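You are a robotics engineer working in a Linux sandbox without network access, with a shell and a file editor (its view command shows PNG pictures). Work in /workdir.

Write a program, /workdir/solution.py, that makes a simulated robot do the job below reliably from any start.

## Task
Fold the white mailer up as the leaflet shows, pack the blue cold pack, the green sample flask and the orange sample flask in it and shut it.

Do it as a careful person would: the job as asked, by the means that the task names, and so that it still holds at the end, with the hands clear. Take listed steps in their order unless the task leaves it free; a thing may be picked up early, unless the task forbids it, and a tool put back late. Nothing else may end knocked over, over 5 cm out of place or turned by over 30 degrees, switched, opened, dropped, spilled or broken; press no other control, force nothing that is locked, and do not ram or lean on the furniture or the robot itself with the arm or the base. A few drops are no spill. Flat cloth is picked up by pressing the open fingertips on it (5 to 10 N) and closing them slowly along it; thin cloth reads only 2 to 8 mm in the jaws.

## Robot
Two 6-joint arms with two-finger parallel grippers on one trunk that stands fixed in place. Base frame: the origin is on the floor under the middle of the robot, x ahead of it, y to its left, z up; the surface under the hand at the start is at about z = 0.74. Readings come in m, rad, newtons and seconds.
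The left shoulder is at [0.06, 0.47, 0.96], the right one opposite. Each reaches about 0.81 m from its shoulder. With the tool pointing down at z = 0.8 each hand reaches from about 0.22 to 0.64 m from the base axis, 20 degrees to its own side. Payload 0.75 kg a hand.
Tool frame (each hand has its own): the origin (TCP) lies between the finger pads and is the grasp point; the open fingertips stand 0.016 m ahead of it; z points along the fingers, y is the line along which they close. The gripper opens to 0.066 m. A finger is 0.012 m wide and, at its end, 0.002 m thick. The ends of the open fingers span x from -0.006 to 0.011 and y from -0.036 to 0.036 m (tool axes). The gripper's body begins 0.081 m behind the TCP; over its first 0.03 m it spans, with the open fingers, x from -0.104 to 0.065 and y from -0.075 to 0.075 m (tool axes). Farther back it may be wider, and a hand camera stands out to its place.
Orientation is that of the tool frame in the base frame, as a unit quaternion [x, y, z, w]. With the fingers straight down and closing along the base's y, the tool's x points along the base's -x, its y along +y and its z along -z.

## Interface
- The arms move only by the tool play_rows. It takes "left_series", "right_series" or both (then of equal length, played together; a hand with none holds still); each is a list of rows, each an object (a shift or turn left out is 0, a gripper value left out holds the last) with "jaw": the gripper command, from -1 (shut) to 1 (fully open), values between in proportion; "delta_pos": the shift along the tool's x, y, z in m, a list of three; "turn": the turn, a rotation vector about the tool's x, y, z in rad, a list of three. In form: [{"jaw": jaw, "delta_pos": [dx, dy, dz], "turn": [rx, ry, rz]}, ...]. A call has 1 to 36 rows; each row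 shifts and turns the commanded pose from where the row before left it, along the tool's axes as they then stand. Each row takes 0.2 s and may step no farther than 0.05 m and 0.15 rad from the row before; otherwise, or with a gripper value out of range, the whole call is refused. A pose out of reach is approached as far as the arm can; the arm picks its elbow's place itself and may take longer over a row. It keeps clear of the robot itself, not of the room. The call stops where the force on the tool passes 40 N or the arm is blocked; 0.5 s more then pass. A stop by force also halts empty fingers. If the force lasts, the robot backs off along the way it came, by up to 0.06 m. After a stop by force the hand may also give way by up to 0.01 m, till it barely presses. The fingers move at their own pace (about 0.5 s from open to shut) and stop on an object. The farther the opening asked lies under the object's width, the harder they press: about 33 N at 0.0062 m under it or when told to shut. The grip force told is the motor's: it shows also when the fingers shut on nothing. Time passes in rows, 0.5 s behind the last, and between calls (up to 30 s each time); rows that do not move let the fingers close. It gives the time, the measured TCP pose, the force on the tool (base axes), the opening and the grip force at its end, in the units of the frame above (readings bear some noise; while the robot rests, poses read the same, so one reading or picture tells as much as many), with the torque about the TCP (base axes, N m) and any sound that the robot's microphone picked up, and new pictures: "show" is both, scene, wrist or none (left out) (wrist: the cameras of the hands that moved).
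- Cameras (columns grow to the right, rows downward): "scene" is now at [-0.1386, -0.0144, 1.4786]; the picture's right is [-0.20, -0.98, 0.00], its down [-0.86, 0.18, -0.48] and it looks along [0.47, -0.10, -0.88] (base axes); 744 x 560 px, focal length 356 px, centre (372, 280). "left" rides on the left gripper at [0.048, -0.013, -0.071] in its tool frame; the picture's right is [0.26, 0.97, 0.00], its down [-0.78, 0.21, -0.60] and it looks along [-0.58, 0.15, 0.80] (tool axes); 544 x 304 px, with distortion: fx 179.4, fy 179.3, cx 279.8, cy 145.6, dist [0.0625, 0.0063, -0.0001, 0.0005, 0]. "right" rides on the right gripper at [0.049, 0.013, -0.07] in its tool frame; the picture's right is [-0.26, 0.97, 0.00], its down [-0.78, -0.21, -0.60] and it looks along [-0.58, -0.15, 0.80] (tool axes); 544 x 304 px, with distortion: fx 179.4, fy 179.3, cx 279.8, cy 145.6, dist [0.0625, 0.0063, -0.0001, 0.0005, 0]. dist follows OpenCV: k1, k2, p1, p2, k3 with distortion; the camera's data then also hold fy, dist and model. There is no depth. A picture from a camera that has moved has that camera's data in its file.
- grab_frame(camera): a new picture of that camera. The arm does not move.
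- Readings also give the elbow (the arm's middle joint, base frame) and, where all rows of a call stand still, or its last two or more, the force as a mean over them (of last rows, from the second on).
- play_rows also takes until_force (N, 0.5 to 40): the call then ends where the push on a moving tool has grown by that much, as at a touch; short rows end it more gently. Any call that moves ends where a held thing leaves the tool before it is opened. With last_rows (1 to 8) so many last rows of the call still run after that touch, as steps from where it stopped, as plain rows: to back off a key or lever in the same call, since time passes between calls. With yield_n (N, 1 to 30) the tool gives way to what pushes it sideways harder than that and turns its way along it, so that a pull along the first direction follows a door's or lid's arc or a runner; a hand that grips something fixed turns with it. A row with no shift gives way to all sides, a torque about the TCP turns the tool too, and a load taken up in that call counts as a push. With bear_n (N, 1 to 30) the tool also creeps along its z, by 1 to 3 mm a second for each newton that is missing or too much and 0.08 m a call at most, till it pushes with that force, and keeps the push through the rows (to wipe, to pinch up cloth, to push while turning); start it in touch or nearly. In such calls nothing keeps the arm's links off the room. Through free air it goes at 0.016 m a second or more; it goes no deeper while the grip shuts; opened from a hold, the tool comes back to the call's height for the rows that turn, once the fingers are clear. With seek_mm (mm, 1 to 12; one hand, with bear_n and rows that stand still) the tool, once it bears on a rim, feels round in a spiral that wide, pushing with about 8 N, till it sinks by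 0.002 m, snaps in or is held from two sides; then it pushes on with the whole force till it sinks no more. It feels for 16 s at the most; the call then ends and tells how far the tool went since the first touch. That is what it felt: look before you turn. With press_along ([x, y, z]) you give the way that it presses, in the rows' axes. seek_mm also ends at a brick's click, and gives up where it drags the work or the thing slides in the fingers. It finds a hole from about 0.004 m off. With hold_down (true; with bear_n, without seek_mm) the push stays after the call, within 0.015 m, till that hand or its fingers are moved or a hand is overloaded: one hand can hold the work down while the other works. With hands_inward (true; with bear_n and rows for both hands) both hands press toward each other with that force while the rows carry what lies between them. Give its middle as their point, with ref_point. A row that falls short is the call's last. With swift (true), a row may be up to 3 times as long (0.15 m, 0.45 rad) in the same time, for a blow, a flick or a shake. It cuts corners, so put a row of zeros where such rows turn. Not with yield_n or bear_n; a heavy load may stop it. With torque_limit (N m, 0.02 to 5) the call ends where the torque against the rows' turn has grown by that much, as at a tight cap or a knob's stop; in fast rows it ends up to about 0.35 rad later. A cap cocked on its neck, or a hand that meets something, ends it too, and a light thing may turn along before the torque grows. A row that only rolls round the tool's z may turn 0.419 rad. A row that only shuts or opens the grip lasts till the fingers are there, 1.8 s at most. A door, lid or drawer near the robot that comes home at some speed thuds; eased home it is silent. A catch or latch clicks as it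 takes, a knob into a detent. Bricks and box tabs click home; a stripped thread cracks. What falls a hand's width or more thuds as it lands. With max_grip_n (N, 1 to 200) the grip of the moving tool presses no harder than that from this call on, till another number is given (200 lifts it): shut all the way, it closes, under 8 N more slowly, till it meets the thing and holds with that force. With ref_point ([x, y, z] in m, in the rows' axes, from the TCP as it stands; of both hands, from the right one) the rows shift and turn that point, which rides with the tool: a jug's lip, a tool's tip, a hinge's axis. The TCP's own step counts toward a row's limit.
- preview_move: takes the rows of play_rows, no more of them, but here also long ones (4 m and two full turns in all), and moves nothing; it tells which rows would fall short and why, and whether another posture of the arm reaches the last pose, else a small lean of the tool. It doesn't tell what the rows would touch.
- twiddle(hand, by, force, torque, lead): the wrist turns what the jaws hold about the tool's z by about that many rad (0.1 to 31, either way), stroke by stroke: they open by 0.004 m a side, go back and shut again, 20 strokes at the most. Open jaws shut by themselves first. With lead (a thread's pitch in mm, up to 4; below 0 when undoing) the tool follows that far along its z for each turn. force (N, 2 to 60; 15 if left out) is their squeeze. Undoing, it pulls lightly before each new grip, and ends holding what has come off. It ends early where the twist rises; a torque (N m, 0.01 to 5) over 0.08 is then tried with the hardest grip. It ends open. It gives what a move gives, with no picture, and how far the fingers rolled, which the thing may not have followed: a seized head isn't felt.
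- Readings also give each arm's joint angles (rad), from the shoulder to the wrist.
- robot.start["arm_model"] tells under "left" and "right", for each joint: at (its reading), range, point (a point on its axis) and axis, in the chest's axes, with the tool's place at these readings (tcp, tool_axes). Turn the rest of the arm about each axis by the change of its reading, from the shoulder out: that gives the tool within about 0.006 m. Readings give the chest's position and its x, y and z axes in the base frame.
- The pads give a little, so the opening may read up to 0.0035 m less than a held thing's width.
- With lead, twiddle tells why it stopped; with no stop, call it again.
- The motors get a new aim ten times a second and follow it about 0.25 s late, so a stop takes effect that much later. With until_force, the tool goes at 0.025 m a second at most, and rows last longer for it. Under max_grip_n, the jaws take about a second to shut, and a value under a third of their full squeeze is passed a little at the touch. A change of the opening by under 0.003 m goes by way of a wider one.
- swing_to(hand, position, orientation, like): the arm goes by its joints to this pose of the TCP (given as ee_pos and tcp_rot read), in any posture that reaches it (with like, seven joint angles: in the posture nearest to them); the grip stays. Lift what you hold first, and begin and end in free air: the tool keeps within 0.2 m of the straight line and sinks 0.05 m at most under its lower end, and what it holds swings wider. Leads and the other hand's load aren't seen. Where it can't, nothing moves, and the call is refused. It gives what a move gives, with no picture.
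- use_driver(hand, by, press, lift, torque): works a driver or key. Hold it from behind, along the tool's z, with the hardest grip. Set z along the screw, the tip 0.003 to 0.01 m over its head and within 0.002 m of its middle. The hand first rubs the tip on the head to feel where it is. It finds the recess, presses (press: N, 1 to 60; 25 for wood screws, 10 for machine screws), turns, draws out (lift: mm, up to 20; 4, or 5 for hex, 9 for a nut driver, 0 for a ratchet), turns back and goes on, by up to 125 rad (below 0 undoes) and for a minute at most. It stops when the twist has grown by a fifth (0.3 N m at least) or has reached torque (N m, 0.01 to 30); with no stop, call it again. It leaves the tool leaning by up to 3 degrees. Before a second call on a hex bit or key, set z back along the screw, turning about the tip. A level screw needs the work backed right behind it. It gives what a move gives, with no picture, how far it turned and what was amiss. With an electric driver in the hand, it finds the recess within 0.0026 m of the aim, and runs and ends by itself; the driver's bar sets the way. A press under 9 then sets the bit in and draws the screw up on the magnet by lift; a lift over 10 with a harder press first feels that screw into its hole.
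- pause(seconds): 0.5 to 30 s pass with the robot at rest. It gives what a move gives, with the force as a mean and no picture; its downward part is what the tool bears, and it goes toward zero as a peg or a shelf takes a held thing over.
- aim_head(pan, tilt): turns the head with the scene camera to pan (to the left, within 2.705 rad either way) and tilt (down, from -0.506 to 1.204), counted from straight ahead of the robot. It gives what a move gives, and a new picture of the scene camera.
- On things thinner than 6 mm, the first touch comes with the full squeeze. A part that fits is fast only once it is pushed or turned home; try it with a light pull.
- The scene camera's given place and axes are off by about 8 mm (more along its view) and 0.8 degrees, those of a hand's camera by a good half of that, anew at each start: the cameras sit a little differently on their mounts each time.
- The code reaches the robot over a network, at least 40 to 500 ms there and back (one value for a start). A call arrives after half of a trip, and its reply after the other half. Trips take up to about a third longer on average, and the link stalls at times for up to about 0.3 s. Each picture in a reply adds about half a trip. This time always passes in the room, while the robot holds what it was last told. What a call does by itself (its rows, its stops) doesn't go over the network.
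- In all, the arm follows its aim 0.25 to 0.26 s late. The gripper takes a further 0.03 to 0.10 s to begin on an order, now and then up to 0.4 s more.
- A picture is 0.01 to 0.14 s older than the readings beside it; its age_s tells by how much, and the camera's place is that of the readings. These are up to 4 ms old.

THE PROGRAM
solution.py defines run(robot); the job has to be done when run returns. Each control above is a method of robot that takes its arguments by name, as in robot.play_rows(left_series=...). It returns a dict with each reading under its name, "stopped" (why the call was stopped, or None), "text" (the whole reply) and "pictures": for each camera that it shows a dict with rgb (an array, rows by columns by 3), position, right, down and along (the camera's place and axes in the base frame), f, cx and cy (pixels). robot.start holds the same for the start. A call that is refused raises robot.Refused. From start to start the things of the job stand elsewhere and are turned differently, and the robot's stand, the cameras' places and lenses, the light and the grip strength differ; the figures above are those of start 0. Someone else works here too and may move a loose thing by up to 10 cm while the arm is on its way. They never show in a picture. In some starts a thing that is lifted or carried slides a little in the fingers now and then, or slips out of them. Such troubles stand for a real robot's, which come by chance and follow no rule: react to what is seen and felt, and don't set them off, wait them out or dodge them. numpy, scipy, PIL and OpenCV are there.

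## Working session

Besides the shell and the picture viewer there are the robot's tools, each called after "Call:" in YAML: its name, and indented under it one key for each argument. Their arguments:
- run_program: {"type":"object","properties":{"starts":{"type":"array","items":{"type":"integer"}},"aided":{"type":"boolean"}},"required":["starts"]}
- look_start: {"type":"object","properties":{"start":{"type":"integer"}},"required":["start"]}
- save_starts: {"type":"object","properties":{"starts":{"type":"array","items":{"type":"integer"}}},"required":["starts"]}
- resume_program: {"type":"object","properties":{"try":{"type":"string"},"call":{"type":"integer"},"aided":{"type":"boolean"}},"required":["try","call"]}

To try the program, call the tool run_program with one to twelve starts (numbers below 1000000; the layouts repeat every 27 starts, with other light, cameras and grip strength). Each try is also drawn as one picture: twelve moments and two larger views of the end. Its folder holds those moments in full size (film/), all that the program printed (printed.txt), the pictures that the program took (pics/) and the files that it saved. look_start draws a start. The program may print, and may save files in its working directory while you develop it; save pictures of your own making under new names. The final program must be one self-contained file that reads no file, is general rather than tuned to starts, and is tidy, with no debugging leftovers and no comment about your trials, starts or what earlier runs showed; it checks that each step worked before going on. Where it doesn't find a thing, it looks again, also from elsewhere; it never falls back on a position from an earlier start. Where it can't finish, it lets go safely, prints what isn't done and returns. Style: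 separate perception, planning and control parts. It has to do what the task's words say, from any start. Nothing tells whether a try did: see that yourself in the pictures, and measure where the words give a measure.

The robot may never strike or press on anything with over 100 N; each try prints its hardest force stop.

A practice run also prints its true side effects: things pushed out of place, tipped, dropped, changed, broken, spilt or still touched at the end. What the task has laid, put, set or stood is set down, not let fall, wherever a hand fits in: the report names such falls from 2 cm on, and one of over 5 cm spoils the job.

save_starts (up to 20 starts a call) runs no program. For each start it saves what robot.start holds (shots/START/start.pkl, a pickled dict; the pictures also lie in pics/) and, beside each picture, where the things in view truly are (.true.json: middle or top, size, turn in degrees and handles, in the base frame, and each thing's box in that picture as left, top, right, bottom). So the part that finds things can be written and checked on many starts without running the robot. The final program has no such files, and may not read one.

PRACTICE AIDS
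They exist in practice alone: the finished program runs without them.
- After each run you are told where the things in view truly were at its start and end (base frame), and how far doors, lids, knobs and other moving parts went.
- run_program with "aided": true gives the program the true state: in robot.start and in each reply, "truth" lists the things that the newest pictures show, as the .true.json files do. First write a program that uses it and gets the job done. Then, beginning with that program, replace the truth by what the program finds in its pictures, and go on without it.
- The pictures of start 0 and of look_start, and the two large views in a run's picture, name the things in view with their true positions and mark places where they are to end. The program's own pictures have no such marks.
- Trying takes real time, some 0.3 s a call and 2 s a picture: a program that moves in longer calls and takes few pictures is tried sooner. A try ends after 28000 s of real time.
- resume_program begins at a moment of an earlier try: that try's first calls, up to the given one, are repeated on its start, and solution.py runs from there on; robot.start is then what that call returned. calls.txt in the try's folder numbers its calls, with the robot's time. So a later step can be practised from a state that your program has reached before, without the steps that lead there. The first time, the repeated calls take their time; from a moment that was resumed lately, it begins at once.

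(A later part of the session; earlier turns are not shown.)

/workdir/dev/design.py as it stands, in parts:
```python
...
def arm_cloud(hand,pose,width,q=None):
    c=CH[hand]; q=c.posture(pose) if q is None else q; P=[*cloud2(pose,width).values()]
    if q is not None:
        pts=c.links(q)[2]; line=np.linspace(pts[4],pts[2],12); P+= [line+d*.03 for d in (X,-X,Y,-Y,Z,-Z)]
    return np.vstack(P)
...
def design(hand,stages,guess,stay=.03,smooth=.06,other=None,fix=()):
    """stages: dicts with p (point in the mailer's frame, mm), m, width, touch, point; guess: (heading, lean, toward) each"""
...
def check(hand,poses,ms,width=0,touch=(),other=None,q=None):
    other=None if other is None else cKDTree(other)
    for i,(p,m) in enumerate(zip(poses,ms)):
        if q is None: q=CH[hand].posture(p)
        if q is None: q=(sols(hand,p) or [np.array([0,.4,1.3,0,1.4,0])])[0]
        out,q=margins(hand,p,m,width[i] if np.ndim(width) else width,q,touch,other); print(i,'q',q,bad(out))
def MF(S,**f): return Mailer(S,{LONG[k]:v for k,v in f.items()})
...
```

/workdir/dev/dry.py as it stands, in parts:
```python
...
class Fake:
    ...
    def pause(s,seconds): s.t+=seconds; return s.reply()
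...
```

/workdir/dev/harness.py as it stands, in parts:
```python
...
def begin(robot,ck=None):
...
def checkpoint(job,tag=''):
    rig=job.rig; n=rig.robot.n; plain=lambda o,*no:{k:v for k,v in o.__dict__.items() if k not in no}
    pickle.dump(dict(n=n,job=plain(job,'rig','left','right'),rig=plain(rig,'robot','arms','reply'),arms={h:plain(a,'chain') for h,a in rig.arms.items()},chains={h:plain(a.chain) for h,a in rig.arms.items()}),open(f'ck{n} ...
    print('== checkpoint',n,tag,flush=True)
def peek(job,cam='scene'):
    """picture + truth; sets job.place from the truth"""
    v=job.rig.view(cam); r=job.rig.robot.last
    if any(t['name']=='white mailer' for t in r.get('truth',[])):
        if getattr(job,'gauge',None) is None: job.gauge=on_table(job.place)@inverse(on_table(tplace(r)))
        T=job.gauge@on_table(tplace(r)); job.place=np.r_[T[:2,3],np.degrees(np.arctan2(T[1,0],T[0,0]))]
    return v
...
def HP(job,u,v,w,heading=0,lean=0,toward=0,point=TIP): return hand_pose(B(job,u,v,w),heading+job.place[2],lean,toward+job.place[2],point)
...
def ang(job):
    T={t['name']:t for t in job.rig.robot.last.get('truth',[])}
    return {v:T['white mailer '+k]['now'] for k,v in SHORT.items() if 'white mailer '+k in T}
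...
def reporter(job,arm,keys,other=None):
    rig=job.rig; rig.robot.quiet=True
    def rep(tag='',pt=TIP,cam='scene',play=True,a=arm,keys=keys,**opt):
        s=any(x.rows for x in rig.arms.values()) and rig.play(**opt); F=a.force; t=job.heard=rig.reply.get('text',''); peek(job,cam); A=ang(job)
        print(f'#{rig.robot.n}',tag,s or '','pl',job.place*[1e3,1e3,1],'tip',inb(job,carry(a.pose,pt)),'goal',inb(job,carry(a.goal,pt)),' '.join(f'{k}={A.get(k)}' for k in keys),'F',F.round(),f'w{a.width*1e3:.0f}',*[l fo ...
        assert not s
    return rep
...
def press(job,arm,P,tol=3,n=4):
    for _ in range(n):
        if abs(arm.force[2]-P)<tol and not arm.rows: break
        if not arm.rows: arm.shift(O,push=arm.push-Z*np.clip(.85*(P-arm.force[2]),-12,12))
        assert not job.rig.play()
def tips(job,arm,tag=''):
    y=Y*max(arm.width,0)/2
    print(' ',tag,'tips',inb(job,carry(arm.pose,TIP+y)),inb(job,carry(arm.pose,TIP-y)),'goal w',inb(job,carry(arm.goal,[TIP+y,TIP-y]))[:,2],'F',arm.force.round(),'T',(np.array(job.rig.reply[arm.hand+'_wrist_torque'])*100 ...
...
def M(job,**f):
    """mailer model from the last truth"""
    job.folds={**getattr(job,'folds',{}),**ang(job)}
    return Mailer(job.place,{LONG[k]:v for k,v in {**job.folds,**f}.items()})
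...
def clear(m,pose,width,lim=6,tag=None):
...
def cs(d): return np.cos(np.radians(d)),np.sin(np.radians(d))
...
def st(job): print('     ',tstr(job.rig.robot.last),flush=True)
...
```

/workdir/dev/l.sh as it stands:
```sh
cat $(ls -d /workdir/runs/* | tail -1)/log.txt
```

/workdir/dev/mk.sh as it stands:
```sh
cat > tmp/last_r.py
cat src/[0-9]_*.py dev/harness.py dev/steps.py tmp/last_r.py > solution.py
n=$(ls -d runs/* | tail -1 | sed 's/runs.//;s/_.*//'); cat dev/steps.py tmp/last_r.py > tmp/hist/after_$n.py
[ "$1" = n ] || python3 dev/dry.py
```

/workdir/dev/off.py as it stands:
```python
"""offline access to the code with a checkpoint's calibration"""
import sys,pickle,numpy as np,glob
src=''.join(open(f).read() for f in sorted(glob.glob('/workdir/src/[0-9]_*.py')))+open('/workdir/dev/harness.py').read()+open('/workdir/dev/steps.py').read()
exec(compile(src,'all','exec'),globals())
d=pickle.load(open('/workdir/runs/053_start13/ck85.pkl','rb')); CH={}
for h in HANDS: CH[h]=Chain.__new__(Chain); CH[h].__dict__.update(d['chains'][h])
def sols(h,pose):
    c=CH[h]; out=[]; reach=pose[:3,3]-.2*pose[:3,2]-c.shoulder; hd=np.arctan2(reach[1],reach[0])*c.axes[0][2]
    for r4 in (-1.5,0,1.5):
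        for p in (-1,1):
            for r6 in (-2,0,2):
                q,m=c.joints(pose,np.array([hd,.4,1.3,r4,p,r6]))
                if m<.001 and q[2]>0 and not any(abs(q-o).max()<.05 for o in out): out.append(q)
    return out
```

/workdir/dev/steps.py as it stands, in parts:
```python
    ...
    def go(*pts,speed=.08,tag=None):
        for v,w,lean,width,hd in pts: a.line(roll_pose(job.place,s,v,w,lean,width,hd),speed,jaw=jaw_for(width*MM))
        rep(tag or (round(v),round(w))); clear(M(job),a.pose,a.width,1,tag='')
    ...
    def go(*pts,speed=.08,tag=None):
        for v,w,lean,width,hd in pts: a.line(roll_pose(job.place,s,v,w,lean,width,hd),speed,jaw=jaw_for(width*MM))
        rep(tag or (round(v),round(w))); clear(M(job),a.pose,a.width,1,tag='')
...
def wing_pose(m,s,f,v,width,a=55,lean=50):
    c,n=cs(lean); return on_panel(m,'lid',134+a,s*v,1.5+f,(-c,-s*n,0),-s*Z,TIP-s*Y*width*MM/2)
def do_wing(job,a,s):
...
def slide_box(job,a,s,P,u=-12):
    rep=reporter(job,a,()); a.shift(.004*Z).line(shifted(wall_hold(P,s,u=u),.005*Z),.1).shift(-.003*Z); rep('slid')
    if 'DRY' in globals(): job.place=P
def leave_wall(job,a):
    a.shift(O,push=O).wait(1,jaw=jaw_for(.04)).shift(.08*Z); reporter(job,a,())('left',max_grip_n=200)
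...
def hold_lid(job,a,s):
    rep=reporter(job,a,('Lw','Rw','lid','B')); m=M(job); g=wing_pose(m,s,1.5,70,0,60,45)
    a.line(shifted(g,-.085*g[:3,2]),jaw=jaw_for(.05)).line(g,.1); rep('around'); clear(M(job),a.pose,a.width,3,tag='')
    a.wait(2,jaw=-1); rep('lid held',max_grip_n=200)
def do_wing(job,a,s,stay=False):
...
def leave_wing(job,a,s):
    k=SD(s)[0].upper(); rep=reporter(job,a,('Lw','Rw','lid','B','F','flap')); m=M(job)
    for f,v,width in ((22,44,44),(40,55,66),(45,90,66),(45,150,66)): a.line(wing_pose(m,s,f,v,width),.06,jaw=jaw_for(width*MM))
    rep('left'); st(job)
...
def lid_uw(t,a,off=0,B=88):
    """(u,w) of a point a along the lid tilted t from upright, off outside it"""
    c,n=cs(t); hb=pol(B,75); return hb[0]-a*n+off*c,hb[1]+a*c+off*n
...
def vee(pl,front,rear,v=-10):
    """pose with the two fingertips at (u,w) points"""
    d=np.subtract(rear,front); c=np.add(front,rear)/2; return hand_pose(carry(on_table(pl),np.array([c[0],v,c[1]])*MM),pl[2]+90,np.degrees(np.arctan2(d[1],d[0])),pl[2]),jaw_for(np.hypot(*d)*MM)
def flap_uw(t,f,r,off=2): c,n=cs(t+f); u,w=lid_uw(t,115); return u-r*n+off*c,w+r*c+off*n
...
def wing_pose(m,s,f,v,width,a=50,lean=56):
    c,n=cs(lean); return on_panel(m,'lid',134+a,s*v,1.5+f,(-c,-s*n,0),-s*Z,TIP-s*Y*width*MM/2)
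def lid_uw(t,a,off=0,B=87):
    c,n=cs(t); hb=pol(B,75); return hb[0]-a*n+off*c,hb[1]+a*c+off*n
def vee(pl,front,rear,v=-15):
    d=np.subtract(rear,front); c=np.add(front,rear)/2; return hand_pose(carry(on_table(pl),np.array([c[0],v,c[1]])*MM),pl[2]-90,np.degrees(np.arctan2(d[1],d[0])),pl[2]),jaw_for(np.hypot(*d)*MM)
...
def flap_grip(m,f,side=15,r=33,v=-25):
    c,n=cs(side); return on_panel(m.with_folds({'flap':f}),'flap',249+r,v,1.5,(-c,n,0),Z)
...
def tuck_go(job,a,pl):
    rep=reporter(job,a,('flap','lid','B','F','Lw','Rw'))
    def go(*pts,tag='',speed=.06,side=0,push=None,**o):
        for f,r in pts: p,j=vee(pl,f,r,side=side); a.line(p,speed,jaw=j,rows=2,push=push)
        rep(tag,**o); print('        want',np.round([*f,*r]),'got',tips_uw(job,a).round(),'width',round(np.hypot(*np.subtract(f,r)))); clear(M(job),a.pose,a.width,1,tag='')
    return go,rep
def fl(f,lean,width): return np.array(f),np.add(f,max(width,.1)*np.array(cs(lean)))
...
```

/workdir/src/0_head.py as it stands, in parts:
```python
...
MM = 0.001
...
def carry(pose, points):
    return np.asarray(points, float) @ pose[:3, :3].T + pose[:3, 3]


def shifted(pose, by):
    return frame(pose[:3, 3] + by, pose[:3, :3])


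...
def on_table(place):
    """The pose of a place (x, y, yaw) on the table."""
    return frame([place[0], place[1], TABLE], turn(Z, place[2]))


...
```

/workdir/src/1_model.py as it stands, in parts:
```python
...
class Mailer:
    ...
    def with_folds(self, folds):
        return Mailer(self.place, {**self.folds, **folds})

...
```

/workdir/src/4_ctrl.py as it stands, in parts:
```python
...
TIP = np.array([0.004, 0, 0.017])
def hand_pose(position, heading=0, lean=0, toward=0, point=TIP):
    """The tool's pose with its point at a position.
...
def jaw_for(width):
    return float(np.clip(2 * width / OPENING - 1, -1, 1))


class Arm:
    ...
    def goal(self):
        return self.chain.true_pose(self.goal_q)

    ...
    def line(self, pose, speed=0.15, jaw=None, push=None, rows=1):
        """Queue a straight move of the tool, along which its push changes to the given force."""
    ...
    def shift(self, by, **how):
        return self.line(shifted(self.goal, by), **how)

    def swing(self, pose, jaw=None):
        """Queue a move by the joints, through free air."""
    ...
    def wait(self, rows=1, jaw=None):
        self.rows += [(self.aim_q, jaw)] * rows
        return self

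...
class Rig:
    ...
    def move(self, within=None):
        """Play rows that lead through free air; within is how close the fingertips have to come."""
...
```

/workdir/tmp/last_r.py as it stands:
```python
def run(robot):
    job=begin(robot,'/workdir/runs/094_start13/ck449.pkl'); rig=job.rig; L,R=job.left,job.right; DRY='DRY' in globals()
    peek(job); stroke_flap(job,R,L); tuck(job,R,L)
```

```bash
cd /workdir; cat >> dev/steps.py <<'E'
def ridge_pose(S,w,hd=-90,lean=35,to=-90,u=-5): return hand_pose(carry(on_table(S),np.array([u,89.5,w])*MM),S[2]+hd,lean,S[2]+to,TIP+.004*X*np.cos(np.radians(hd-to)))
E
cat > tmp/d1.py <<'E'
exec(open('/workdir/dev/design.py').read())
base=dict(B=86,F=84,Lo=90,Lt=85,Li=95,Ro=90,Rt=85,Ri=95,LFe=90,RFe=90,LBe=90,RBe=90)
for S in (np.array([.36,-.08,0]),):
  m0=MF(S,**base,lid=-5,Lw=103,Rw=97)
  for hd,lean,to in ((-90,40,-90),(-90,30,-90),(0,30,-90),(-30,30,-90),(90,30,-90)):
    g=ridge_pose(S,78,hd,lean,to); print('L',hd,lean,to); wd=.066 if abs(hd)==90 else 0
    check('left',[g]*3,[m0,m0.with_folds({'lid':45,'flap':105}),m0.with_folds({'lid':90,'flap':90})],wd,('left top','left outer','left inner','left front ear','left back ear')); oc=arm_cloud('left',g,wd)
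    fs=(0,60,90,112); P=[flap_grip(m0,f,10,v=-15) for f in fs]
    check('right',P,[m0.with_folds({'flap':f}) for f in fs],.003,('flap',),oc)
    ts=(18,46,68); P=[vee(S,flap_uw(t,108,44),lid_uw(t,82,1),-15,5)[0] for t in ts]
    check('right',P,[m0.with_folds({'flap':108,'lid':t+3}) for t in ts],.048,('flap','lid'),oc)
E
python3 tmp/d1.py
```

```text
L -90 40 -90
0 q [ 0.83  0.56  1.71  1.01  0.56 -1.54] 
1 q [ 0.83  0.56  1.71  1.01  0.56 -1.54] 
2 q [ 0.83  0.56  1.71  1.01  0.56 -1.54] f/lid 1; f/left wing 0
0 q [ 0.67  0.72  0.76  0.23  1.71 -0.92] f/flap -3
1 q [ 1.06  0.25  1.85 -1.13  0.73  0.13] f/flap -3; other 18
2 q [ 1.18  0.45  2.03 -1.94  1.14  0.91] f/flap -3
3 q [ 1.17  0.72  1.99 -2.18  1.58  1.11] f/flap -3; plate 14; other 13
0 q [ 0.8   0.55  1.27  0.17  1.4  -0.86] other 4
1 q [ 1.04  0.35  1.76 -0.35  0.84 -0.39] other 4
2 q [ 1.23  0.41  1.97 -1.12  0.76  0.43] 
L -90 30 -90
0 q [ 0.88  0.58  1.58  0.58  0.65 -1.1 ] 
1 q [ 0.88  0.58  1.58  0.58  0.65 -1.1 ] f/lid 3; f/left wing 2
2 q [ 0.88  0.58  1.58  0.58  0.65 -1.1 ] f/lid -0; f/left wing -1
0 q [ 0.67  0.72  0.76  0.23  1.71 -0.92] f/flap -3
1 q [ 1.06  0.25  1.85 -1.13  0.73  0.13] f/flap -3; other 16
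2 q [ 1.18  0.45  2.03 -1.94  1.14  0.91] f/flap -3; other 26
3 q [ 1.17  0.72  1.99 -2.18  1.58  1.11] f/flap -3; plate 14; other 8
0 q [ 0.8   0.55  1.27  0.17  1.4  -0.86] other 4
1 q [ 1.04  0.35  1.76 -0.35  0.84 -0.39] other 5
2 q [ 1.23  0.41  1.97 -1.12  0.76  0.43] other 22
L 0 30 -90
0 q [0.86 0.58 1.6  0.61 0.65 0.43] 
1 q [0.86 0.58 1.6  0.61 0.65 0.43] 
2 q [0.86 0.58 1.6  0.61 0.65 0.43] 
0 q [ 0.67  0.72  0.76  0.23  1.71 -0.92] f/flap -3
1 q [ 1.06  0.25  1.85 -1.13  0.73  0.13] f/flap -3
2 q [ 1.18  0.45  2.03 -1.94  1.14  0.91] f/flap -3
3 q [ 1.17  0.72  1.99 -2.18  1.58  1.11] f/flap -3; plate 14; other 26
0 q [ 0.8   0.55  1.27  0.17  1.4  -0.86] 
1 q [ 1.04  0.35  1.76 -0.35  0.84 -0.39] 
2 q [ 1.23  0.41  1.97 -1.12  0.76  0.43] 
L -30 30 -90
0 q [ 0.86  0.59  1.58  0.6   0.66 -0.08] mount/lid 13; mount/flap 2
1 q [ 0.86  0.59  1.58  0.6   0.66 -0.08] f/left wing 3
2 q [ 0.86  0.59  1.58  0.6   0.66 -0.08] f/lid 3; f/left wing 1
0 q [ 0.67  0.72  0.76  0.23  1.71 -0.92] f/flap -3
1 q [ 1.06  0.25  1.85 -1.13  0.73  0.13] f/flap -3
2 q [ 1.18  0.45  2.03 -1.94  1.14  0.91] f/flap -3; other 22
3 q [ 1.17  0.72  1.99 -2.18  1.58  1.11] f/flap -3; plate 14; other 23
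0 q [ 0.8   0.55  1.27  0.17  1.4  -0.86] 
1 q [ 1.04  0.35  1.76 -0.35  0.84 -0.39] other 27
2 q [ 1.23  0.41  1.97 -1.12  0.76  0.43] 
L 90 30 -90
0 q [0.87 0.57 1.61 0.61 0.64 2.  ] 
1 q [0.87 0.57 1.61 0.61 0.64 2.  ] f/left wing 3
2 q [0.87 0.57 1.61 0.61 0.64 2.  ] f/lid -0; f/left wing -1
0 q [ 0.67  0.72  0.76  0.23  1.71 -0.92] f/flap -3
1 q [ 1.06  0.25  1.85 -1.13  0.73  0.13] f/flap -3
2 q [ 1.18  0.45  2.03 -1.94  1.14  0.91] f/flap -3
3 q [ 1.17  0.72  1.99 -2.18  1.58  1.11] f/flap -3; plate 14; other 10
0 q [ 0.8   0.55  1.27  0.17  1.4  -0.86] 
1 q [ 1.04  0.35  1.76 -0.35  0.84 -0.39] 
2 q [ 1.23  0.41  1.97 -1.12  0.76  0.43] 
```

```bash
cd /workdir; cat >> dev/steps.py <<'E'
def ridge_pose(S,w,hd=90,lean=35,to=-90,u=-5): return hand_pose(carry(on_table(S),np.array([u,90,w])*MM),S[2]+hd,lean,S[2]+to,TIP+.004*X*np.cos(np.radians(hd-to)))
def hold_ridge(job,a,P=18):
    rep=reporter(job,a,('Lt','Lw','lid')); pl=job.place.copy(); pt=TIP-.004*X
    a.swing(shifted(ridge_pose(pl,125),.05*Y),jaw=1).line(ridge_pose(pl,100)).line(ridge_pose(pl,86),.05); job.rig.move(within=.002)
    a.line(ridge_pose(pl,77),.03).shift(O,push=-8*Z); press(job,a,P); rep('ridge',pt); tips(job,a)
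def crease_flap(job,a,top=112,v=-25):
    rep=reporter(job,a,('flap','lid','B','F')); m=M(job); g=lambda f,r=33: flap_grip(m,f,10,r,v); U=on_table(m.place)[:3,0]
    a.swing(shifted(g(0),-.13*Y),jaw=jaw_for(.05)).line(g(0)); rep('around'); a.wait(2,jaw=-1); rep('pinched',max_grip_n=200); f0=0
    for f in (40,80,top):
        for ff in np.linspace(f0,f,5)[1:]: a.line(g(ff),push=U*np.interp(ff,(0,20,110),(0,1.2,3)))
        f0=f; rep(f); clear(M(job),a.pose,0,4,tag='')
    for ff in np.linspace(top,58,5)[1:]: a.line(g(ff),push=O)
    rep('back'); a.wait(1,jaw=jaw_for(.03)).line(g(58,85)); rep('off')
def tuck(job,a,b):
    pl=job.place.copy(); go,rep=tuck_go(job,a,pl); A=ang(job); t0=A.get('lid',-3)+A.get('B',86.5)-90; f0=A.get('flap',58); U=on_table(pl)[:3,0]
    f=flap_uw(t0,f0,50); p,j=vee(pl,*fl(f,0,66)); a.line(shifted(p,.03*Z),jaw=1); rep('above')
    for t,ph,lean in ((t0,f0,0),(12,68,-5),(28,78,-8)): go(fl(flap_uw(t,ph,50),lean,66),tag=(t,ph))
    for t,ph,r in ((40,90,83),(46,106,82),(56,108,82),(68,108,82)): go((flap_uw(t,ph,48),lid_uw(t,r,1)),tag=(t,ph))
    checkpoint(job)
    r=lid_uw(70,84,2); go((np.subtract(r,66*np.array(cs(25))),r),tag='open')
    b.shift(O,push=O).shift(.05*Z+.04*Y)
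    for t in (80,90): r=lid_uw(t,92,2); go((np.subtract(r,66*np.array(cs(-8))),r),tag=t)
    press(job,a,12); rep('pressed'); a.shift(O,push=O).shift(.06*Z,speed=.03); rep('off'); job.rig.robot.pause(seconds=5); rep('later'); st(job)
E
cat > tmp/r.py <<'E'
def run(robot):
    job=begin(robot,'/workdir/runs/091_start13/ck415.pkl'); rig=job.rig; L,R=job.left,job.right; DRY='DRY' in globals()
    job.folds=dict(B=86,F=84,lid=-5,Lo=90,Lt=85,Li=95,Ro=90,Rt=85,Ri=95,LFe=90,RFe=90,LBe=90,RBe=90)
    peek(job); slide_box(job,R,-1,np.array([.36,-.08,0])); leave_wall(job,R); R.swing(HP(job,20,-200,190,120,20,90)); hold_lid(job,R,-1)
    L.swing(shifted(wing_pose(M(job),1,-30,185,0),.03*Z),jaw=-1); do_wing(job,L,1)
    R.wait(1,jaw=jaw_for(.03)).shift(-.09*R.goal[:3,2]).line(wing_pose(M(job),-1,0,200,0,90)); do_wing(job,R,-1)
    leave_wing(job,R,-1); R.shift(.09*Z-.03*Y); rig.move(); leave_wing(job,L,1); L.shift(.04*Y); hold_ridge(job,L); checkpoint(job)
    crease_flap(job,R); checkpoint(job); tuck(job,R,L)
E
sh dev/mk.sh < tmp/r.py
```

```text
dry ok, sim s 84
```

Call:
resume_program:
  try: "091_start13"
  call: 415
  aided: true

```text
start 13: the program ran to its end; ended at 652 s after 88 calls; force stops 0; side effects: none; picture: runs/096_start13/film.png
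truly, at the start (base frame, m): white mailer middle [0.295, -0.243, 0.741], turned -92.0 degrees; blue cold pack middle [0.355, 0.093, 0.748], turned 11.0 degrees; white mailer inside top [0.299, -0.243, 0.743], turned -92.0 degrees; green sample flask middle [0.508, -0.024, 0.749], turned -65.0 degrees; orange sample flask middle [0.545, -0.453, 0.749], turned -124.0 degrees; white mailer right back ear middle [0.386, -0.362, 0.741], turned to 0.0 degrees (shut 90.0, open 0.0); white mailer right lid wing middle [0.482, -0.359, 0.741], turned to 0.0 degrees (shut 90.0, open 0.0); white mailer left inner wall middle [0.303, -0.031, 0.741], turned to 0.0 degrees (shut 90.0, open 0.0); white mailer left wall top middle [0.301, -0.071, 0.741], turned to 0.0 degrees (shut 90.0, open 0.0); white mailer left outer wall middle [0.3, -0.112, 0.741], turned to -0.0 degrees (shut 90.0, open 0.0); white mailer right wall top middle [0.289, -0.414, 0.741], turned to 0.0 degrees (shut 90.0, open 0.0); white mailer right outer wall middle [0.291, -0.374, 0.741], turned to -0.0 degrees (shut 90.0, open 0.0); white mailer right inner wall middle [0.288, -0.455, 0.741], turned to 0.0 degrees (shut 90.0, open 0.0); white mailer back wall middle [0.392, -0.246, 0.741], turned to -0.0 degrees (shut 90.0, open 0.0); white mailer lid middle [0.487, -0.249, 0.741], turned to -0.0 degrees (shut 90.0, open 0.0); white mailer left front ear middle [0.204, -0.123, 0.741], turned to -0.0 degrees (shut 90.0, open 0.0)
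truly, at the end (base frame, m): white mailer middle [0.351, -0.085, 0.741], turned -89.0 degrees; blue cold pack middle [0.35, -0.051, 0.751], turned 3.0 degrees; white mailer inside top [0.355, -0.085, 0.743], turned -89.0 degrees; green sample flask middle [0.358, -0.116, 0.752], turned 1.0 degrees; orange sample flask middle [0.352, -0.065, 0.769], turned 1.0 degrees; white mailer left wall top middle [0.35, 0.005, 0.817], turned to 84.3 degrees (shut 90.0, open 0.0); white mailer lid middle [0.351, -0.085, 0.814], turned to 91.4 degrees (shut 90.0, open 0.0); white mailer left outer wall middle [0.35, 0.008, 0.779], turned to 89.7 degrees (shut 90.0, open 0.0); white mailer left inner wall middle [0.35, 0.001, 0.78], turned to 95.2 degrees (shut 90.0, open 0.0); white mailer right wall top middle [0.351, -0.175, 0.817], turned to 83.1 degrees (shut 90.0, open 0.0); white mailer left front ear middle [0.313, 0.004, 0.78], turned to 89.9 degrees (shut 90.0, open 0.0); white mailer front wall middle [0.287, -0.086, 0.778], turned to 83.5 degrees (shut 90.0, open 0.0); white mailer tuck flap middle [0.294, -0.086, 0.778], turned to 88.1 degrees (shut 90.0, open 0.0); white mailer right front ear middle [0.315, -0.176, 0.78], turned to 89.5 degrees (shut 90.0, open 0.0); white mailer right lid wing middle [0.353, -0.164, 0.786], turned to 96.5 degrees (shut 90.0, open 0.0); white mailer right inner wall middle [0.351, -0.172, 0.78], turned to 96.3 degrees (shut 90.0, open 0.0)
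truly, parts that move: white mailer right back ear turns from 90 (shut) to 0 (open) degrees: 0 at the start, 0 to 0 on the way, 0 at the end; white mailer right lid wing turns from 90 (shut) to 0 (open) degrees: 0 at the start, -0.8 to 172 on the way, 96.5 at the end; white mailer left inner wall turns from 90 (shut) to 0 (open) degrees: 0 at the start, 0 to 95.2 on the way, 95.2 at the end; white mailer left wall top turns from 90 (shut) to 0 (open) degrees: 0 at the start, 0 to 84.4 on the way, 84.3 at the end; white mailer left outer wall turns from 90 (shut) to 0 (open) degrees: -0 at the start, -0 to 89.7 on the way, 89.7 at the end; white mailer right wall top turns from 90 (shut) to 0 (open) degrees: 0 at the start, 0 to 84.2 on the way, 83.1 at the end; white mailer right outer wall turns from 90 (shut) to 0 (open) degrees: -0 at the start, -0 to 90 on the way, 89.7 at the end; white mailer right inner wall turns from 90 (shut) to 0 (open) degrees: 0 at the start, 0 to 96.3 on the way, 96.3 at the end
```

```bash
cd /workdir; sh dev/l.sh | cut -c1-200 | tail -n +29
```

```text
#448 (1.5, 44)  pl [359.3 -81.1   2.7] tip [ 69.3 -45.6 124.8] goal [ 67.  -44.6 126.1] Rw=172.0 lid=-5.8 B=86.5 F=None flap=0.5 F [-1. -3.  1.] w7
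   clear  f+/right wing -1; f-/lid -1; f-/right wing -1
#450 left  pl [360.4 -80.8   2.6] tip [  59.5 -148.   128. ] goal [  59.1 -150.1  127.6] Lw=172.0 Rw=96.9 lid=-5.8 B=86.5 F=None flap=0.5 F [ 7.  3. -6.] w66
      base [0.355, -0.083, 0.741] yaw 2 tilt 0 | B=86 LBe=90 Lo=90 Lt=84 Li=95 Ro=90 Rt=83 lid=-6 Lw=172 Rw=97 flap=0
#453 left  pl [360.4 -81.2   2. ] tip [ 59.5 149.7 128.5] goal [ 58.3 150.9 127.6] Lw=103.6 Rw=96.8 lid=-6.5 B=86.5 F=None flap=0.5 F [ 8. -6. -6.] w66
      base [0.355, -0.083, 0.741] yaw 2 tilt 0 | B=86 LFe=90 LBe=90 Lo=90 Lt=84 Li=95 Rt=83 lid=-6 Lw=104 Rw=97 flap=0
#458 ridge  pl [360.2 -81.2   2.3] tip [-2.5 92.4 77.2] goal [-4.4 90.1 77. ] Lt=84.4 Lw=103.5 lid=-6.5 F [ 0.  0. 18.] w66
   tips [-35.5  90.3  78.4] [30.1 87.9 80.5] goal w [79.3 79.3] F [ 0.  0. 18.] T [-27.  51.  22.] push [  0.   0. -14.] w65.7
== checkpoint 458 
#460 around  pl [360.2 -81.2   2.3] tip [ 88.3 -24.9 221.3] goal [ 89.3 -25.  222.1] flap=0.5 lid=-6.5 B=86.5 F=83.6 F [-14. -11.  -4.] w50
#462 pinched  pl [360.2 -81.2   2.3] tip [ 89.3 -24.3 220.4] goal [ 89.3 -25.  222.1] flap=0.4 lid=-7.1 B=86.5 F=83.6 F [-9. -8.  0.] w2
#464 40  pl [360.2 -81.2   2.3] tip [ 69.6 -26.2 216.9] goal [ 67.1 -25.  218.2] flap=37.6 lid=-6.8 B=86.4 F=83.6 F [ 7.  9. -1.] w2
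   clear  f+/flap -1; f-/flap -1
#466 80  pl [360.4 -80.9   2.5] tip [ 56.4 -28.3 200.9] goal [ 52.3 -25.5 200.9] flap=78.9 lid=-7.4 B=86.4 F=83.6 F [-0.  1.  2.] w2
   clear  f+/flap -1; f-/flap -1
#468 112  pl [360.3 -81.1   2.4] tip [ 57.7 -28.4 182.6] goal [ 51.2 -25.2 182.8] flap=113.1 lid=-9.1 B=None F=83.6 F [-6. -4.  4.] w2
   clear  f+/flap -1; f-/flap -1
#470 back  pl [361.2 -80.7   2.8] tip [ 58.1 -27.5 209.6] goal [ 57.8 -26.  211.7] flap=None lid=-5.8 B=86.3 F=83.6 F [ 0.  0. -0.] w2
#472 off  pl [361.2 -80.7   2.8] tip [ 20.8 -25.7 245.6] goal [ 19.2 -25.7 246.5] flap=None lid=-5.8 B=86.3 F=83.6 F [ 5.  8. -1.] w30
== checkpoint 472 
#474 above  pl [360.9 -80.7   2.7] tip [ 81.  -31.6 252.8] goal [ 79.1 -29.9 254.4] flap=57.6 lid=-5.8 B=86.3 F=83.6 Lw=103.5 Rw=96.8 F [-12. -11.  -5.] w66
#476 (-9.5, 58)  pl [360.9 -80.7   2.7] tip [ 81.2 -30.9 221.1] goal [ 79.1 -29.9 224.4] flap=57.9 lid=-5.8 B=86.3 F=83.6 Lw=103.4 Rw=96.8 F [13. 13.  4.] w66
        want [ 46. 224. 112. 224.] got [ 48. 221. 114. 221.] width 66
   clear  f+/flap -1
#478 (12, 68)  pl [360.6 -80.7   2.6] tip [ 28.9 -31.9 194.9] goal [ 23.7 -29.9 196.7] flap=71.5 lid=12.5 B=86.3 F=83.6 Lw=103.4 Rw=96.8 F [11.  9.  2.] w66
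        want [-10. 200.  56. 194.] got [ -4. 198.  62. 192.] width 66
   clear  f+/flap -1
#480 (28, 78)  pl [360.3 -80.4   2.5] tip [ -1.4 -31.7 163.4] goal [ -6.  -30.3 161.5] flap=85.3 lid=None B=88.2 F=83.6 Lw=103.4 Rw=96.8 F [9. 8. 4.] w66
        want [-40. 166.  26. 157.] got [-34. 167.  31. 159.] width 66
   clear  f-/lid -1; f-/flap -1
#482 (40, 90)  pl [360.3 -80.7   2.5] tip [-14.9 -30.5 141.3] goal [-18.3 -30.1 137.9] flap=95.5 lid=34.1 B=89.5 F=83.6 Lw=None Rw=None F [6. 7. 3.] w60
        want [-49. 135.  10. 141.] got [-45. 138.  15. 144.] width 60
   clear  f+/flap -1; f-/lid -1
#484 (46, 106)  pl [360.3 -80.8   2.5] tip [-19.1 -29.  125.8] goal [-18.7 -30.  124.5] flap=109.7 lid=None B=None F=83.6 Lw=None Rw=None F [4. 8. 1.] w52
        want [-44. 115.   5. 134.] got [-43. 116.   5. 135.] width 52
   clear  f+/flap -0; f-/lid -1; f-/flap -1
#486 (56, 108)  pl [360.4 -80.3   2.7] tip [-24.  -30.4 109.5] goal [-25.2 -30.5 109.1] flap=114.1 lid=51.0 B=None F=83.6 Lw=None Rw=None F [-0.  0.  4.] w52
        want [-48.  95.  -4. 123.] got [-46.  95.  -2. 124.] width 51
   clear  f+/flap -0; f-/lid -1
#487 t632 play R2 tip [ 331.  -111.5   90. ] err [-0.8  0.7  0.1] 0.4d F [-1. -1. -0.] w 51.3 je [ 5  4 -5  3  9 -3] lag [ 0  6 11 -5 -7  7] stopped in row 2 (right hand): the held thing left the tool
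#490 (68, 108)  pl [361.4 -80.3   2.7] tip [-32.7 -29.7  88.7] goal [-31.  -30.5  89.9] flap=108.9 lid=66.6 B=None F=83.6 Lw=None Rw=None F [0. 4. 2.] w51
        want [-49.  72. -13. 108.] got [-51.  71. -15. 107.] width 51
   clear  f+/front -1; f+/flap -1; f-/lid -1
== checkpoint 490 
#492 open  pl [359.5 -81.4   1.5] tip [-37.8 -30.6  96. ] goal [-42.8 -30.4  93.1] flap=101.0 lid=62.2 B=None F=83.5 Lw=None Rw=None F [ 1.  0. -4.] w66
        want [-75.  79. -15. 107.] got [-68.  82.  -8. 110.] width 66
   clear  f-/lid -1
#494 80  pl [356.4 -83.3   0.7] tip [-50.9 -29.7  99.9] goal [-54.  -29.6  98.9] flap=98.6 lid=74.8 B=None F=83.5 Lw=None Rw=None F [-3. -5.  2.] w66
        want [-93. 104. -27.  94.] got [-83. 104. -18.  95.] width 66
   clear  f-/lid -1
#496 90  pl [356.4 -83.3   0.7] tip [-53.4 -29.5  83.8] goal [-55.7 -29.7  83. ] flap=91.9 lid=86.7 B=None F=83.5 Lw=None Rw=None F [0. 1. 6.] w65
        want [-94.  88. -29.  78.] got [-86.  88. -21.  79.] width 66
   clear  f-/lid -1
#499 pressed  pl [356.4 -83.3   0.7] tip [-54.2 -31.5  77.2] goal [-55.7 -29.7  83. ] flap=88.1 lid=91.5 B=None F=83.5 Lw=None Rw=None F [ 1.  2. 11.] w65
#501 off  pl [356.4 -83.3   0.8] tip [-57.6 -30.6 139.3] goal [-55.8 -29.6 143. ] flap=88.1 lid=91.4 B=None F=83.5 Lw=None Rw=None F [ 1. -0. -4.] w66
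#503 later  pl [356.4 -83.3   0.8] tip [-57.6 -30.6 139.3] goal [-55.8 -29.6 143. ] flap=88.1 lid=91.4 B=None F=83.5 Lw=None Rw=None F [ 1. -0. -4.] w66
      base [0.351, -0.085, 0.741] yaw 1 tilt 0 | F=84 LFe=90 RFe=90 LBe=90 Lo=90 Lt=84 Li=95 Rt=83 Ri=96 lid=91 flap=88
```

View /workdir/runs/096_start13/film.png

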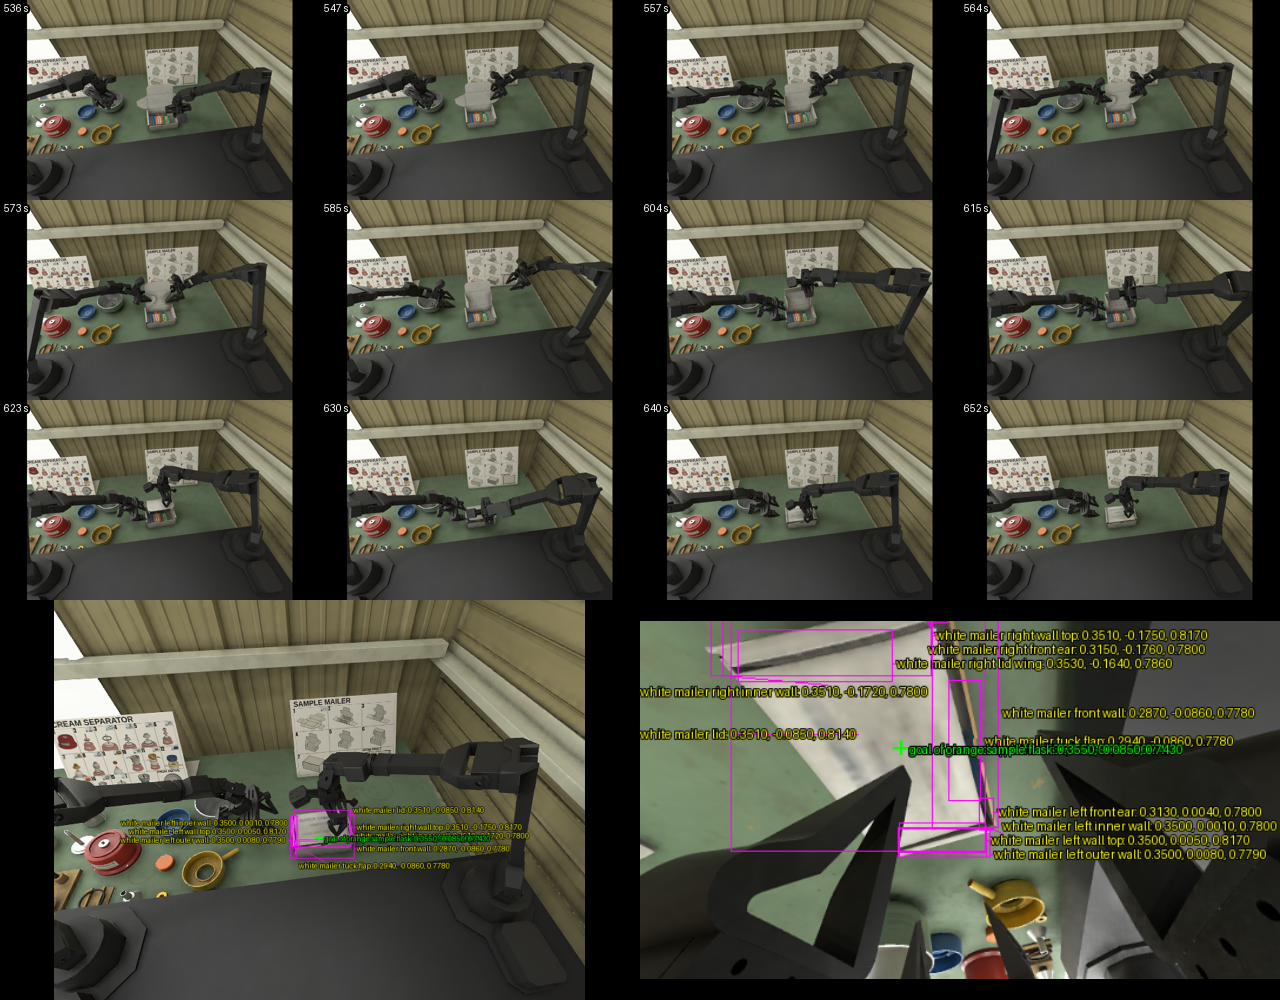

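```bash
cd /workdir
cp dev/steps.py tmp/steps_096.py; cp tmp/r.py tmp/r_096.py; ls tmp/hist | tr '\n' ' '; for n in 052 063 065 066 079 082 083 084 086 090; do echo "--- $n"; [ -f tmp/hist/after_$n.py ] && awk '/^def run/{f=1} f' tmp/hist/after_$n.py; done
```

```text
after_061.py after_062.py after_063.py after_064.py after_065.py after_066.py after_067.py after_068.py after_069.py after_070.py after_071.py after_072.py after_073.py after_074.py after_075.py after_076.py after_077.py after_078.py after_079.py after_080.py after_081.py after_082.py after_083.py after_084.py after_085.py after_086.py after_087.py after_088.py after_089.py after_090.py after_091.py after_092.py after_093.py after_094.py after_095.py --- 052
--- 063
def run(robot):
    job=begin(robot,'/workdir/runs/053_start13/ck53.pkl'); rig=job.rig; L,R=job.left,job.right; DRY='DRY' in globals()
    peek(job); do_back(job); checkpoint(job)
    if DRY: job.place=S2
    else: assert ang(job).get('B',90)>75
    do_front(job); checkpoint(job)
    if DRY: job.place=S2
    else: assert R.width>.001
    do_ear(job,L,1,-1); do_ear(job,L,1,1,t0=-55); checkpoint(job)
--- 065
def run(robot):
    job=begin(robot,'/workdir/runs/064_start13/ck107.pkl'); rig=job.rig; L,R=job.left,job.right; DRY='DRY' in globals()
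    peek(job)
    do_ears(job,L,1); checkpoint(job)
    raise_wall(job,L,1); nudge(job,L,1); checkpoint(job)
    do_roll(job,L,1,R,S3+[0,-.01,0]); checkpoint(job)
    rep=reporter(job,L,('Lo','Lt','Li','F','B'))
    L.line(roll_pose(job.place,1,64,38,3,34),.05,jaw=jaw_for(.034)); rep('in')
    L.line(HP(job,0,90,38,180,0,0),rows=5,jaw=-1); rep('shut'); st(job)
    L.wait(5); rep('wait',cam='left'); rep('wait')
--- 066
def run(robot):
    job=begin(robot,'/workdir/runs/066_start13/ck150.pkl'); rig=job.rig; L,R=job.left,job.right; DRY='DRY' in globals()
    peek(job)
    do_roll(job,L,1,R,S3+[0,-.01,0]); checkpoint(job)
    rep=reporter(job,L,('Lo','Lt','Li','F','B'))
    L.line(roll_pose(job.place,1,64,38,3,34),.05,jaw=jaw_for(.034)); rep('in')
    L.line(HP(job,0,90,38,180,0,0),rows=5,jaw=-1); rep('shut'); st(job)
    L.wait(5); rep('wait',cam='left'); rep('wait')
--- 079
def run(robot):
    job=begin(robot,'/workdir/runs/067_start13/ck165.pkl'); rig=job.rig; L,R=job.left,job.right; DRY='DRY' in globals()
    peek(job); right_back(job,L,1); checkpoint(job)
    roll_over(job,L,1); checkpoint(job); pl=job.place.copy()
    rep=reporter(job,L,('Lo','Lt','Li','F','B','lid'))
    L.wait(2,jaw=jaw_for(.025)).shift(.07*Z); rep('off',max_grip_n=200); st(job)
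    at=lambda u,v,w,lean=10: roll_pose(pl,1,v,w,lean,0,180,u)
    L.line(at(-5,87,100),jaw=-1).line(at(-5,87,86),.05); rig.move(within=.002); rep('above')
    L.line(at(-5,87,78),.03); rep('touch')
    for P in (8,16):
        press(job,L,P); print([l for l in rig.reply['text'].split('\n') if ':' not in l or 'sound' in l]); rep(P)
    L.shift(O,push=O).shift(.03*Z); rep('off'); st(job); checkpoint(job)
--- 082
def run(robot):
    job=begin(robot,'/workdir/runs/080_start13/ck196.pkl'); rig=job.rig; L,R=job.left,job.right; DRY='DRY' in globals()
    peek(job); pl=job.place.copy(); s=1
    rep=reporter(job,L,('Lo','Lt','Li','F','B'))
    def tab():
        A=ang(job)
        if 'Lt' in A and 'Li' in A and 'Lo' in A: print('      tab',chain(93,(75,7,76),(A['Lo'],A['Lt'],A['Li'])).round(2).tolist(),L.width*1e3,rig.reply['left_gripper_force'],inb(job,carry(L.pose,pad(L,1))))
    def go(v,w,lean,width,speed=.04,**k):
        L.line(roll_pose(pl,s,v,w,lean,width,180,-10),speed,jaw=jaw_for(width*MM),**k); rep((v,w),TIP+s*Y*width*MM/2); tab()
    go(74,32,-4,60)
    L.wait(6,jaw=-1); rep('push',max_grip_n=2); tab()
    L.wait(6,jaw=-1); rep('push',max_grip_n=3); tab()
    L.shift(-.01*Z,speed=.015); rep('down'); tab()
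    L.shift(-.01*Z,speed=.015); rep('down'); tab()
    L.wait(2,jaw=1).shift(.09*Z); rep('off',max_grip_n=200); tab(); pl=job.place.copy()
    at=lambda u,v,w,lean=10: roll_pose(pl,1,v,w,lean,0,180,u)
    L.line(at(-5,88,100),jaw=-1).line(at(-5,88,86),.05); rig.move(within=.002); rep('above')
    L.line(at(-5,88,77),.03); rep('touch'); tab()
    for P in (8,16,24):
        press(job,L,P); print([l for l in rig.reply['text'].split('\n') if ':' not in l or 'sound' in l]); rep(P); tab()
    L.shift(O,push=O).shift(.03*Z); rep('off'); tab(); st(job); checkpoint(job)
--- 083
def run(robot):
    job=begin(robot,'/workdir/runs/083_start13/ck224.pkl'); rig=job.rig; L,R=job.left,job.right; DRY='DRY' in globals()
    peek(job); rep=reporter(job,L,('Lo','Lt','Li','F','B'))
    L.line(wall_hold(job.place,w=100),jaw=jaw_for(.04)).line(wall_hold(job.place),.08); rig.move(within=.002)
    L.wait(3,jaw=-1); rep('pinch',max_grip_n=20)
    R.shift(O,push=O).wait(1,jaw=jaw_for(.025)).shift(-.06*R.goal[:3,2]).shift(np.array([0,-.1,.03]),jaw=-1); rep('R off')
    L.line(shifted(wall_hold(S4),.002*Z),.08).line(wall_hold(S4),push=-5*Z); rep('moved'); st(job)
    if DRY: job.place=S4
    checkpoint(job)
    right_ears(job,R); checkpoint(job)
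    right_raise(job,R,L); checkpoint(job)
    roll_over(job,R,-1); seat(job,R,-1); checkpoint(job)
--- 084
def run(robot):
    job=begin(robot,'/workdir/runs/084_start13/ck235.pkl'); rig=job.rig; L,R=job.left,job.right; DRY='DRY' in globals()
    peek(job); rep=reporter(job,L,('Lo','Lt','Li','F','B'))
    L.line(shifted(wall_hold(S5),.002*Z),.08,push=O).line(wall_hold(S5),push=-5*Z); rep('moved'); st(job)
    if DRY: job.place=S5
    right_ears(job,R); checkpoint(job)
    right_raise(job,R,L); checkpoint(job)
    if DRY: job.place=S4
    roll_over(job,R,-1); seat(job,R,-1); checkpoint(job)
--- 086
def run(robot):
    job=begin(robot,'/workdir/runs/085_start13/ck286.pkl'); rig=job.rig; L,R=job.left,job.right; DRY='DRY' in globals()
    peek(job); seat(job,R,-1); checkpoint(job)
    L.shift(O,push=O).wait(1,jaw=jaw_for(.03)).shift(.1*Z).swing(REST['left'],jaw=1); R.swing(REST['right'],jaw=1); rig.move(); peek(job); st(job); checkpoint(job)
--- 090
def run(robot):
    job=begin(robot,'/workdir/runs/087_start13/ck316.pkl'); rig=job.rig; L,R=job.left,job.right; DRY='DRY' in globals(); refresh(job,387)
    job.folds=dict(B=86,F=84,lid=-5,Lo=90,Lt=85,Li=95,Ro=90,Rt=85,Ri=95,LFe=90,RFe=90,LBe=90,RBe=90)
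    if DRY: job.place=np.array([.34,-.28,0])
    peek(job); st(job); P=np.array([.335,-.09,0])
    pack(job,R,'orange',20,20); peek(job,'right'); [item(job,n) for n in ('cold','green','orange')]
    take_wall(job,R,-1); slide_box(job,R,-1,P); R.shift(O,push=-4*Z); rig.play(); checkpoint(job)
    do_wing(job,L,1); checkpoint(job)
```

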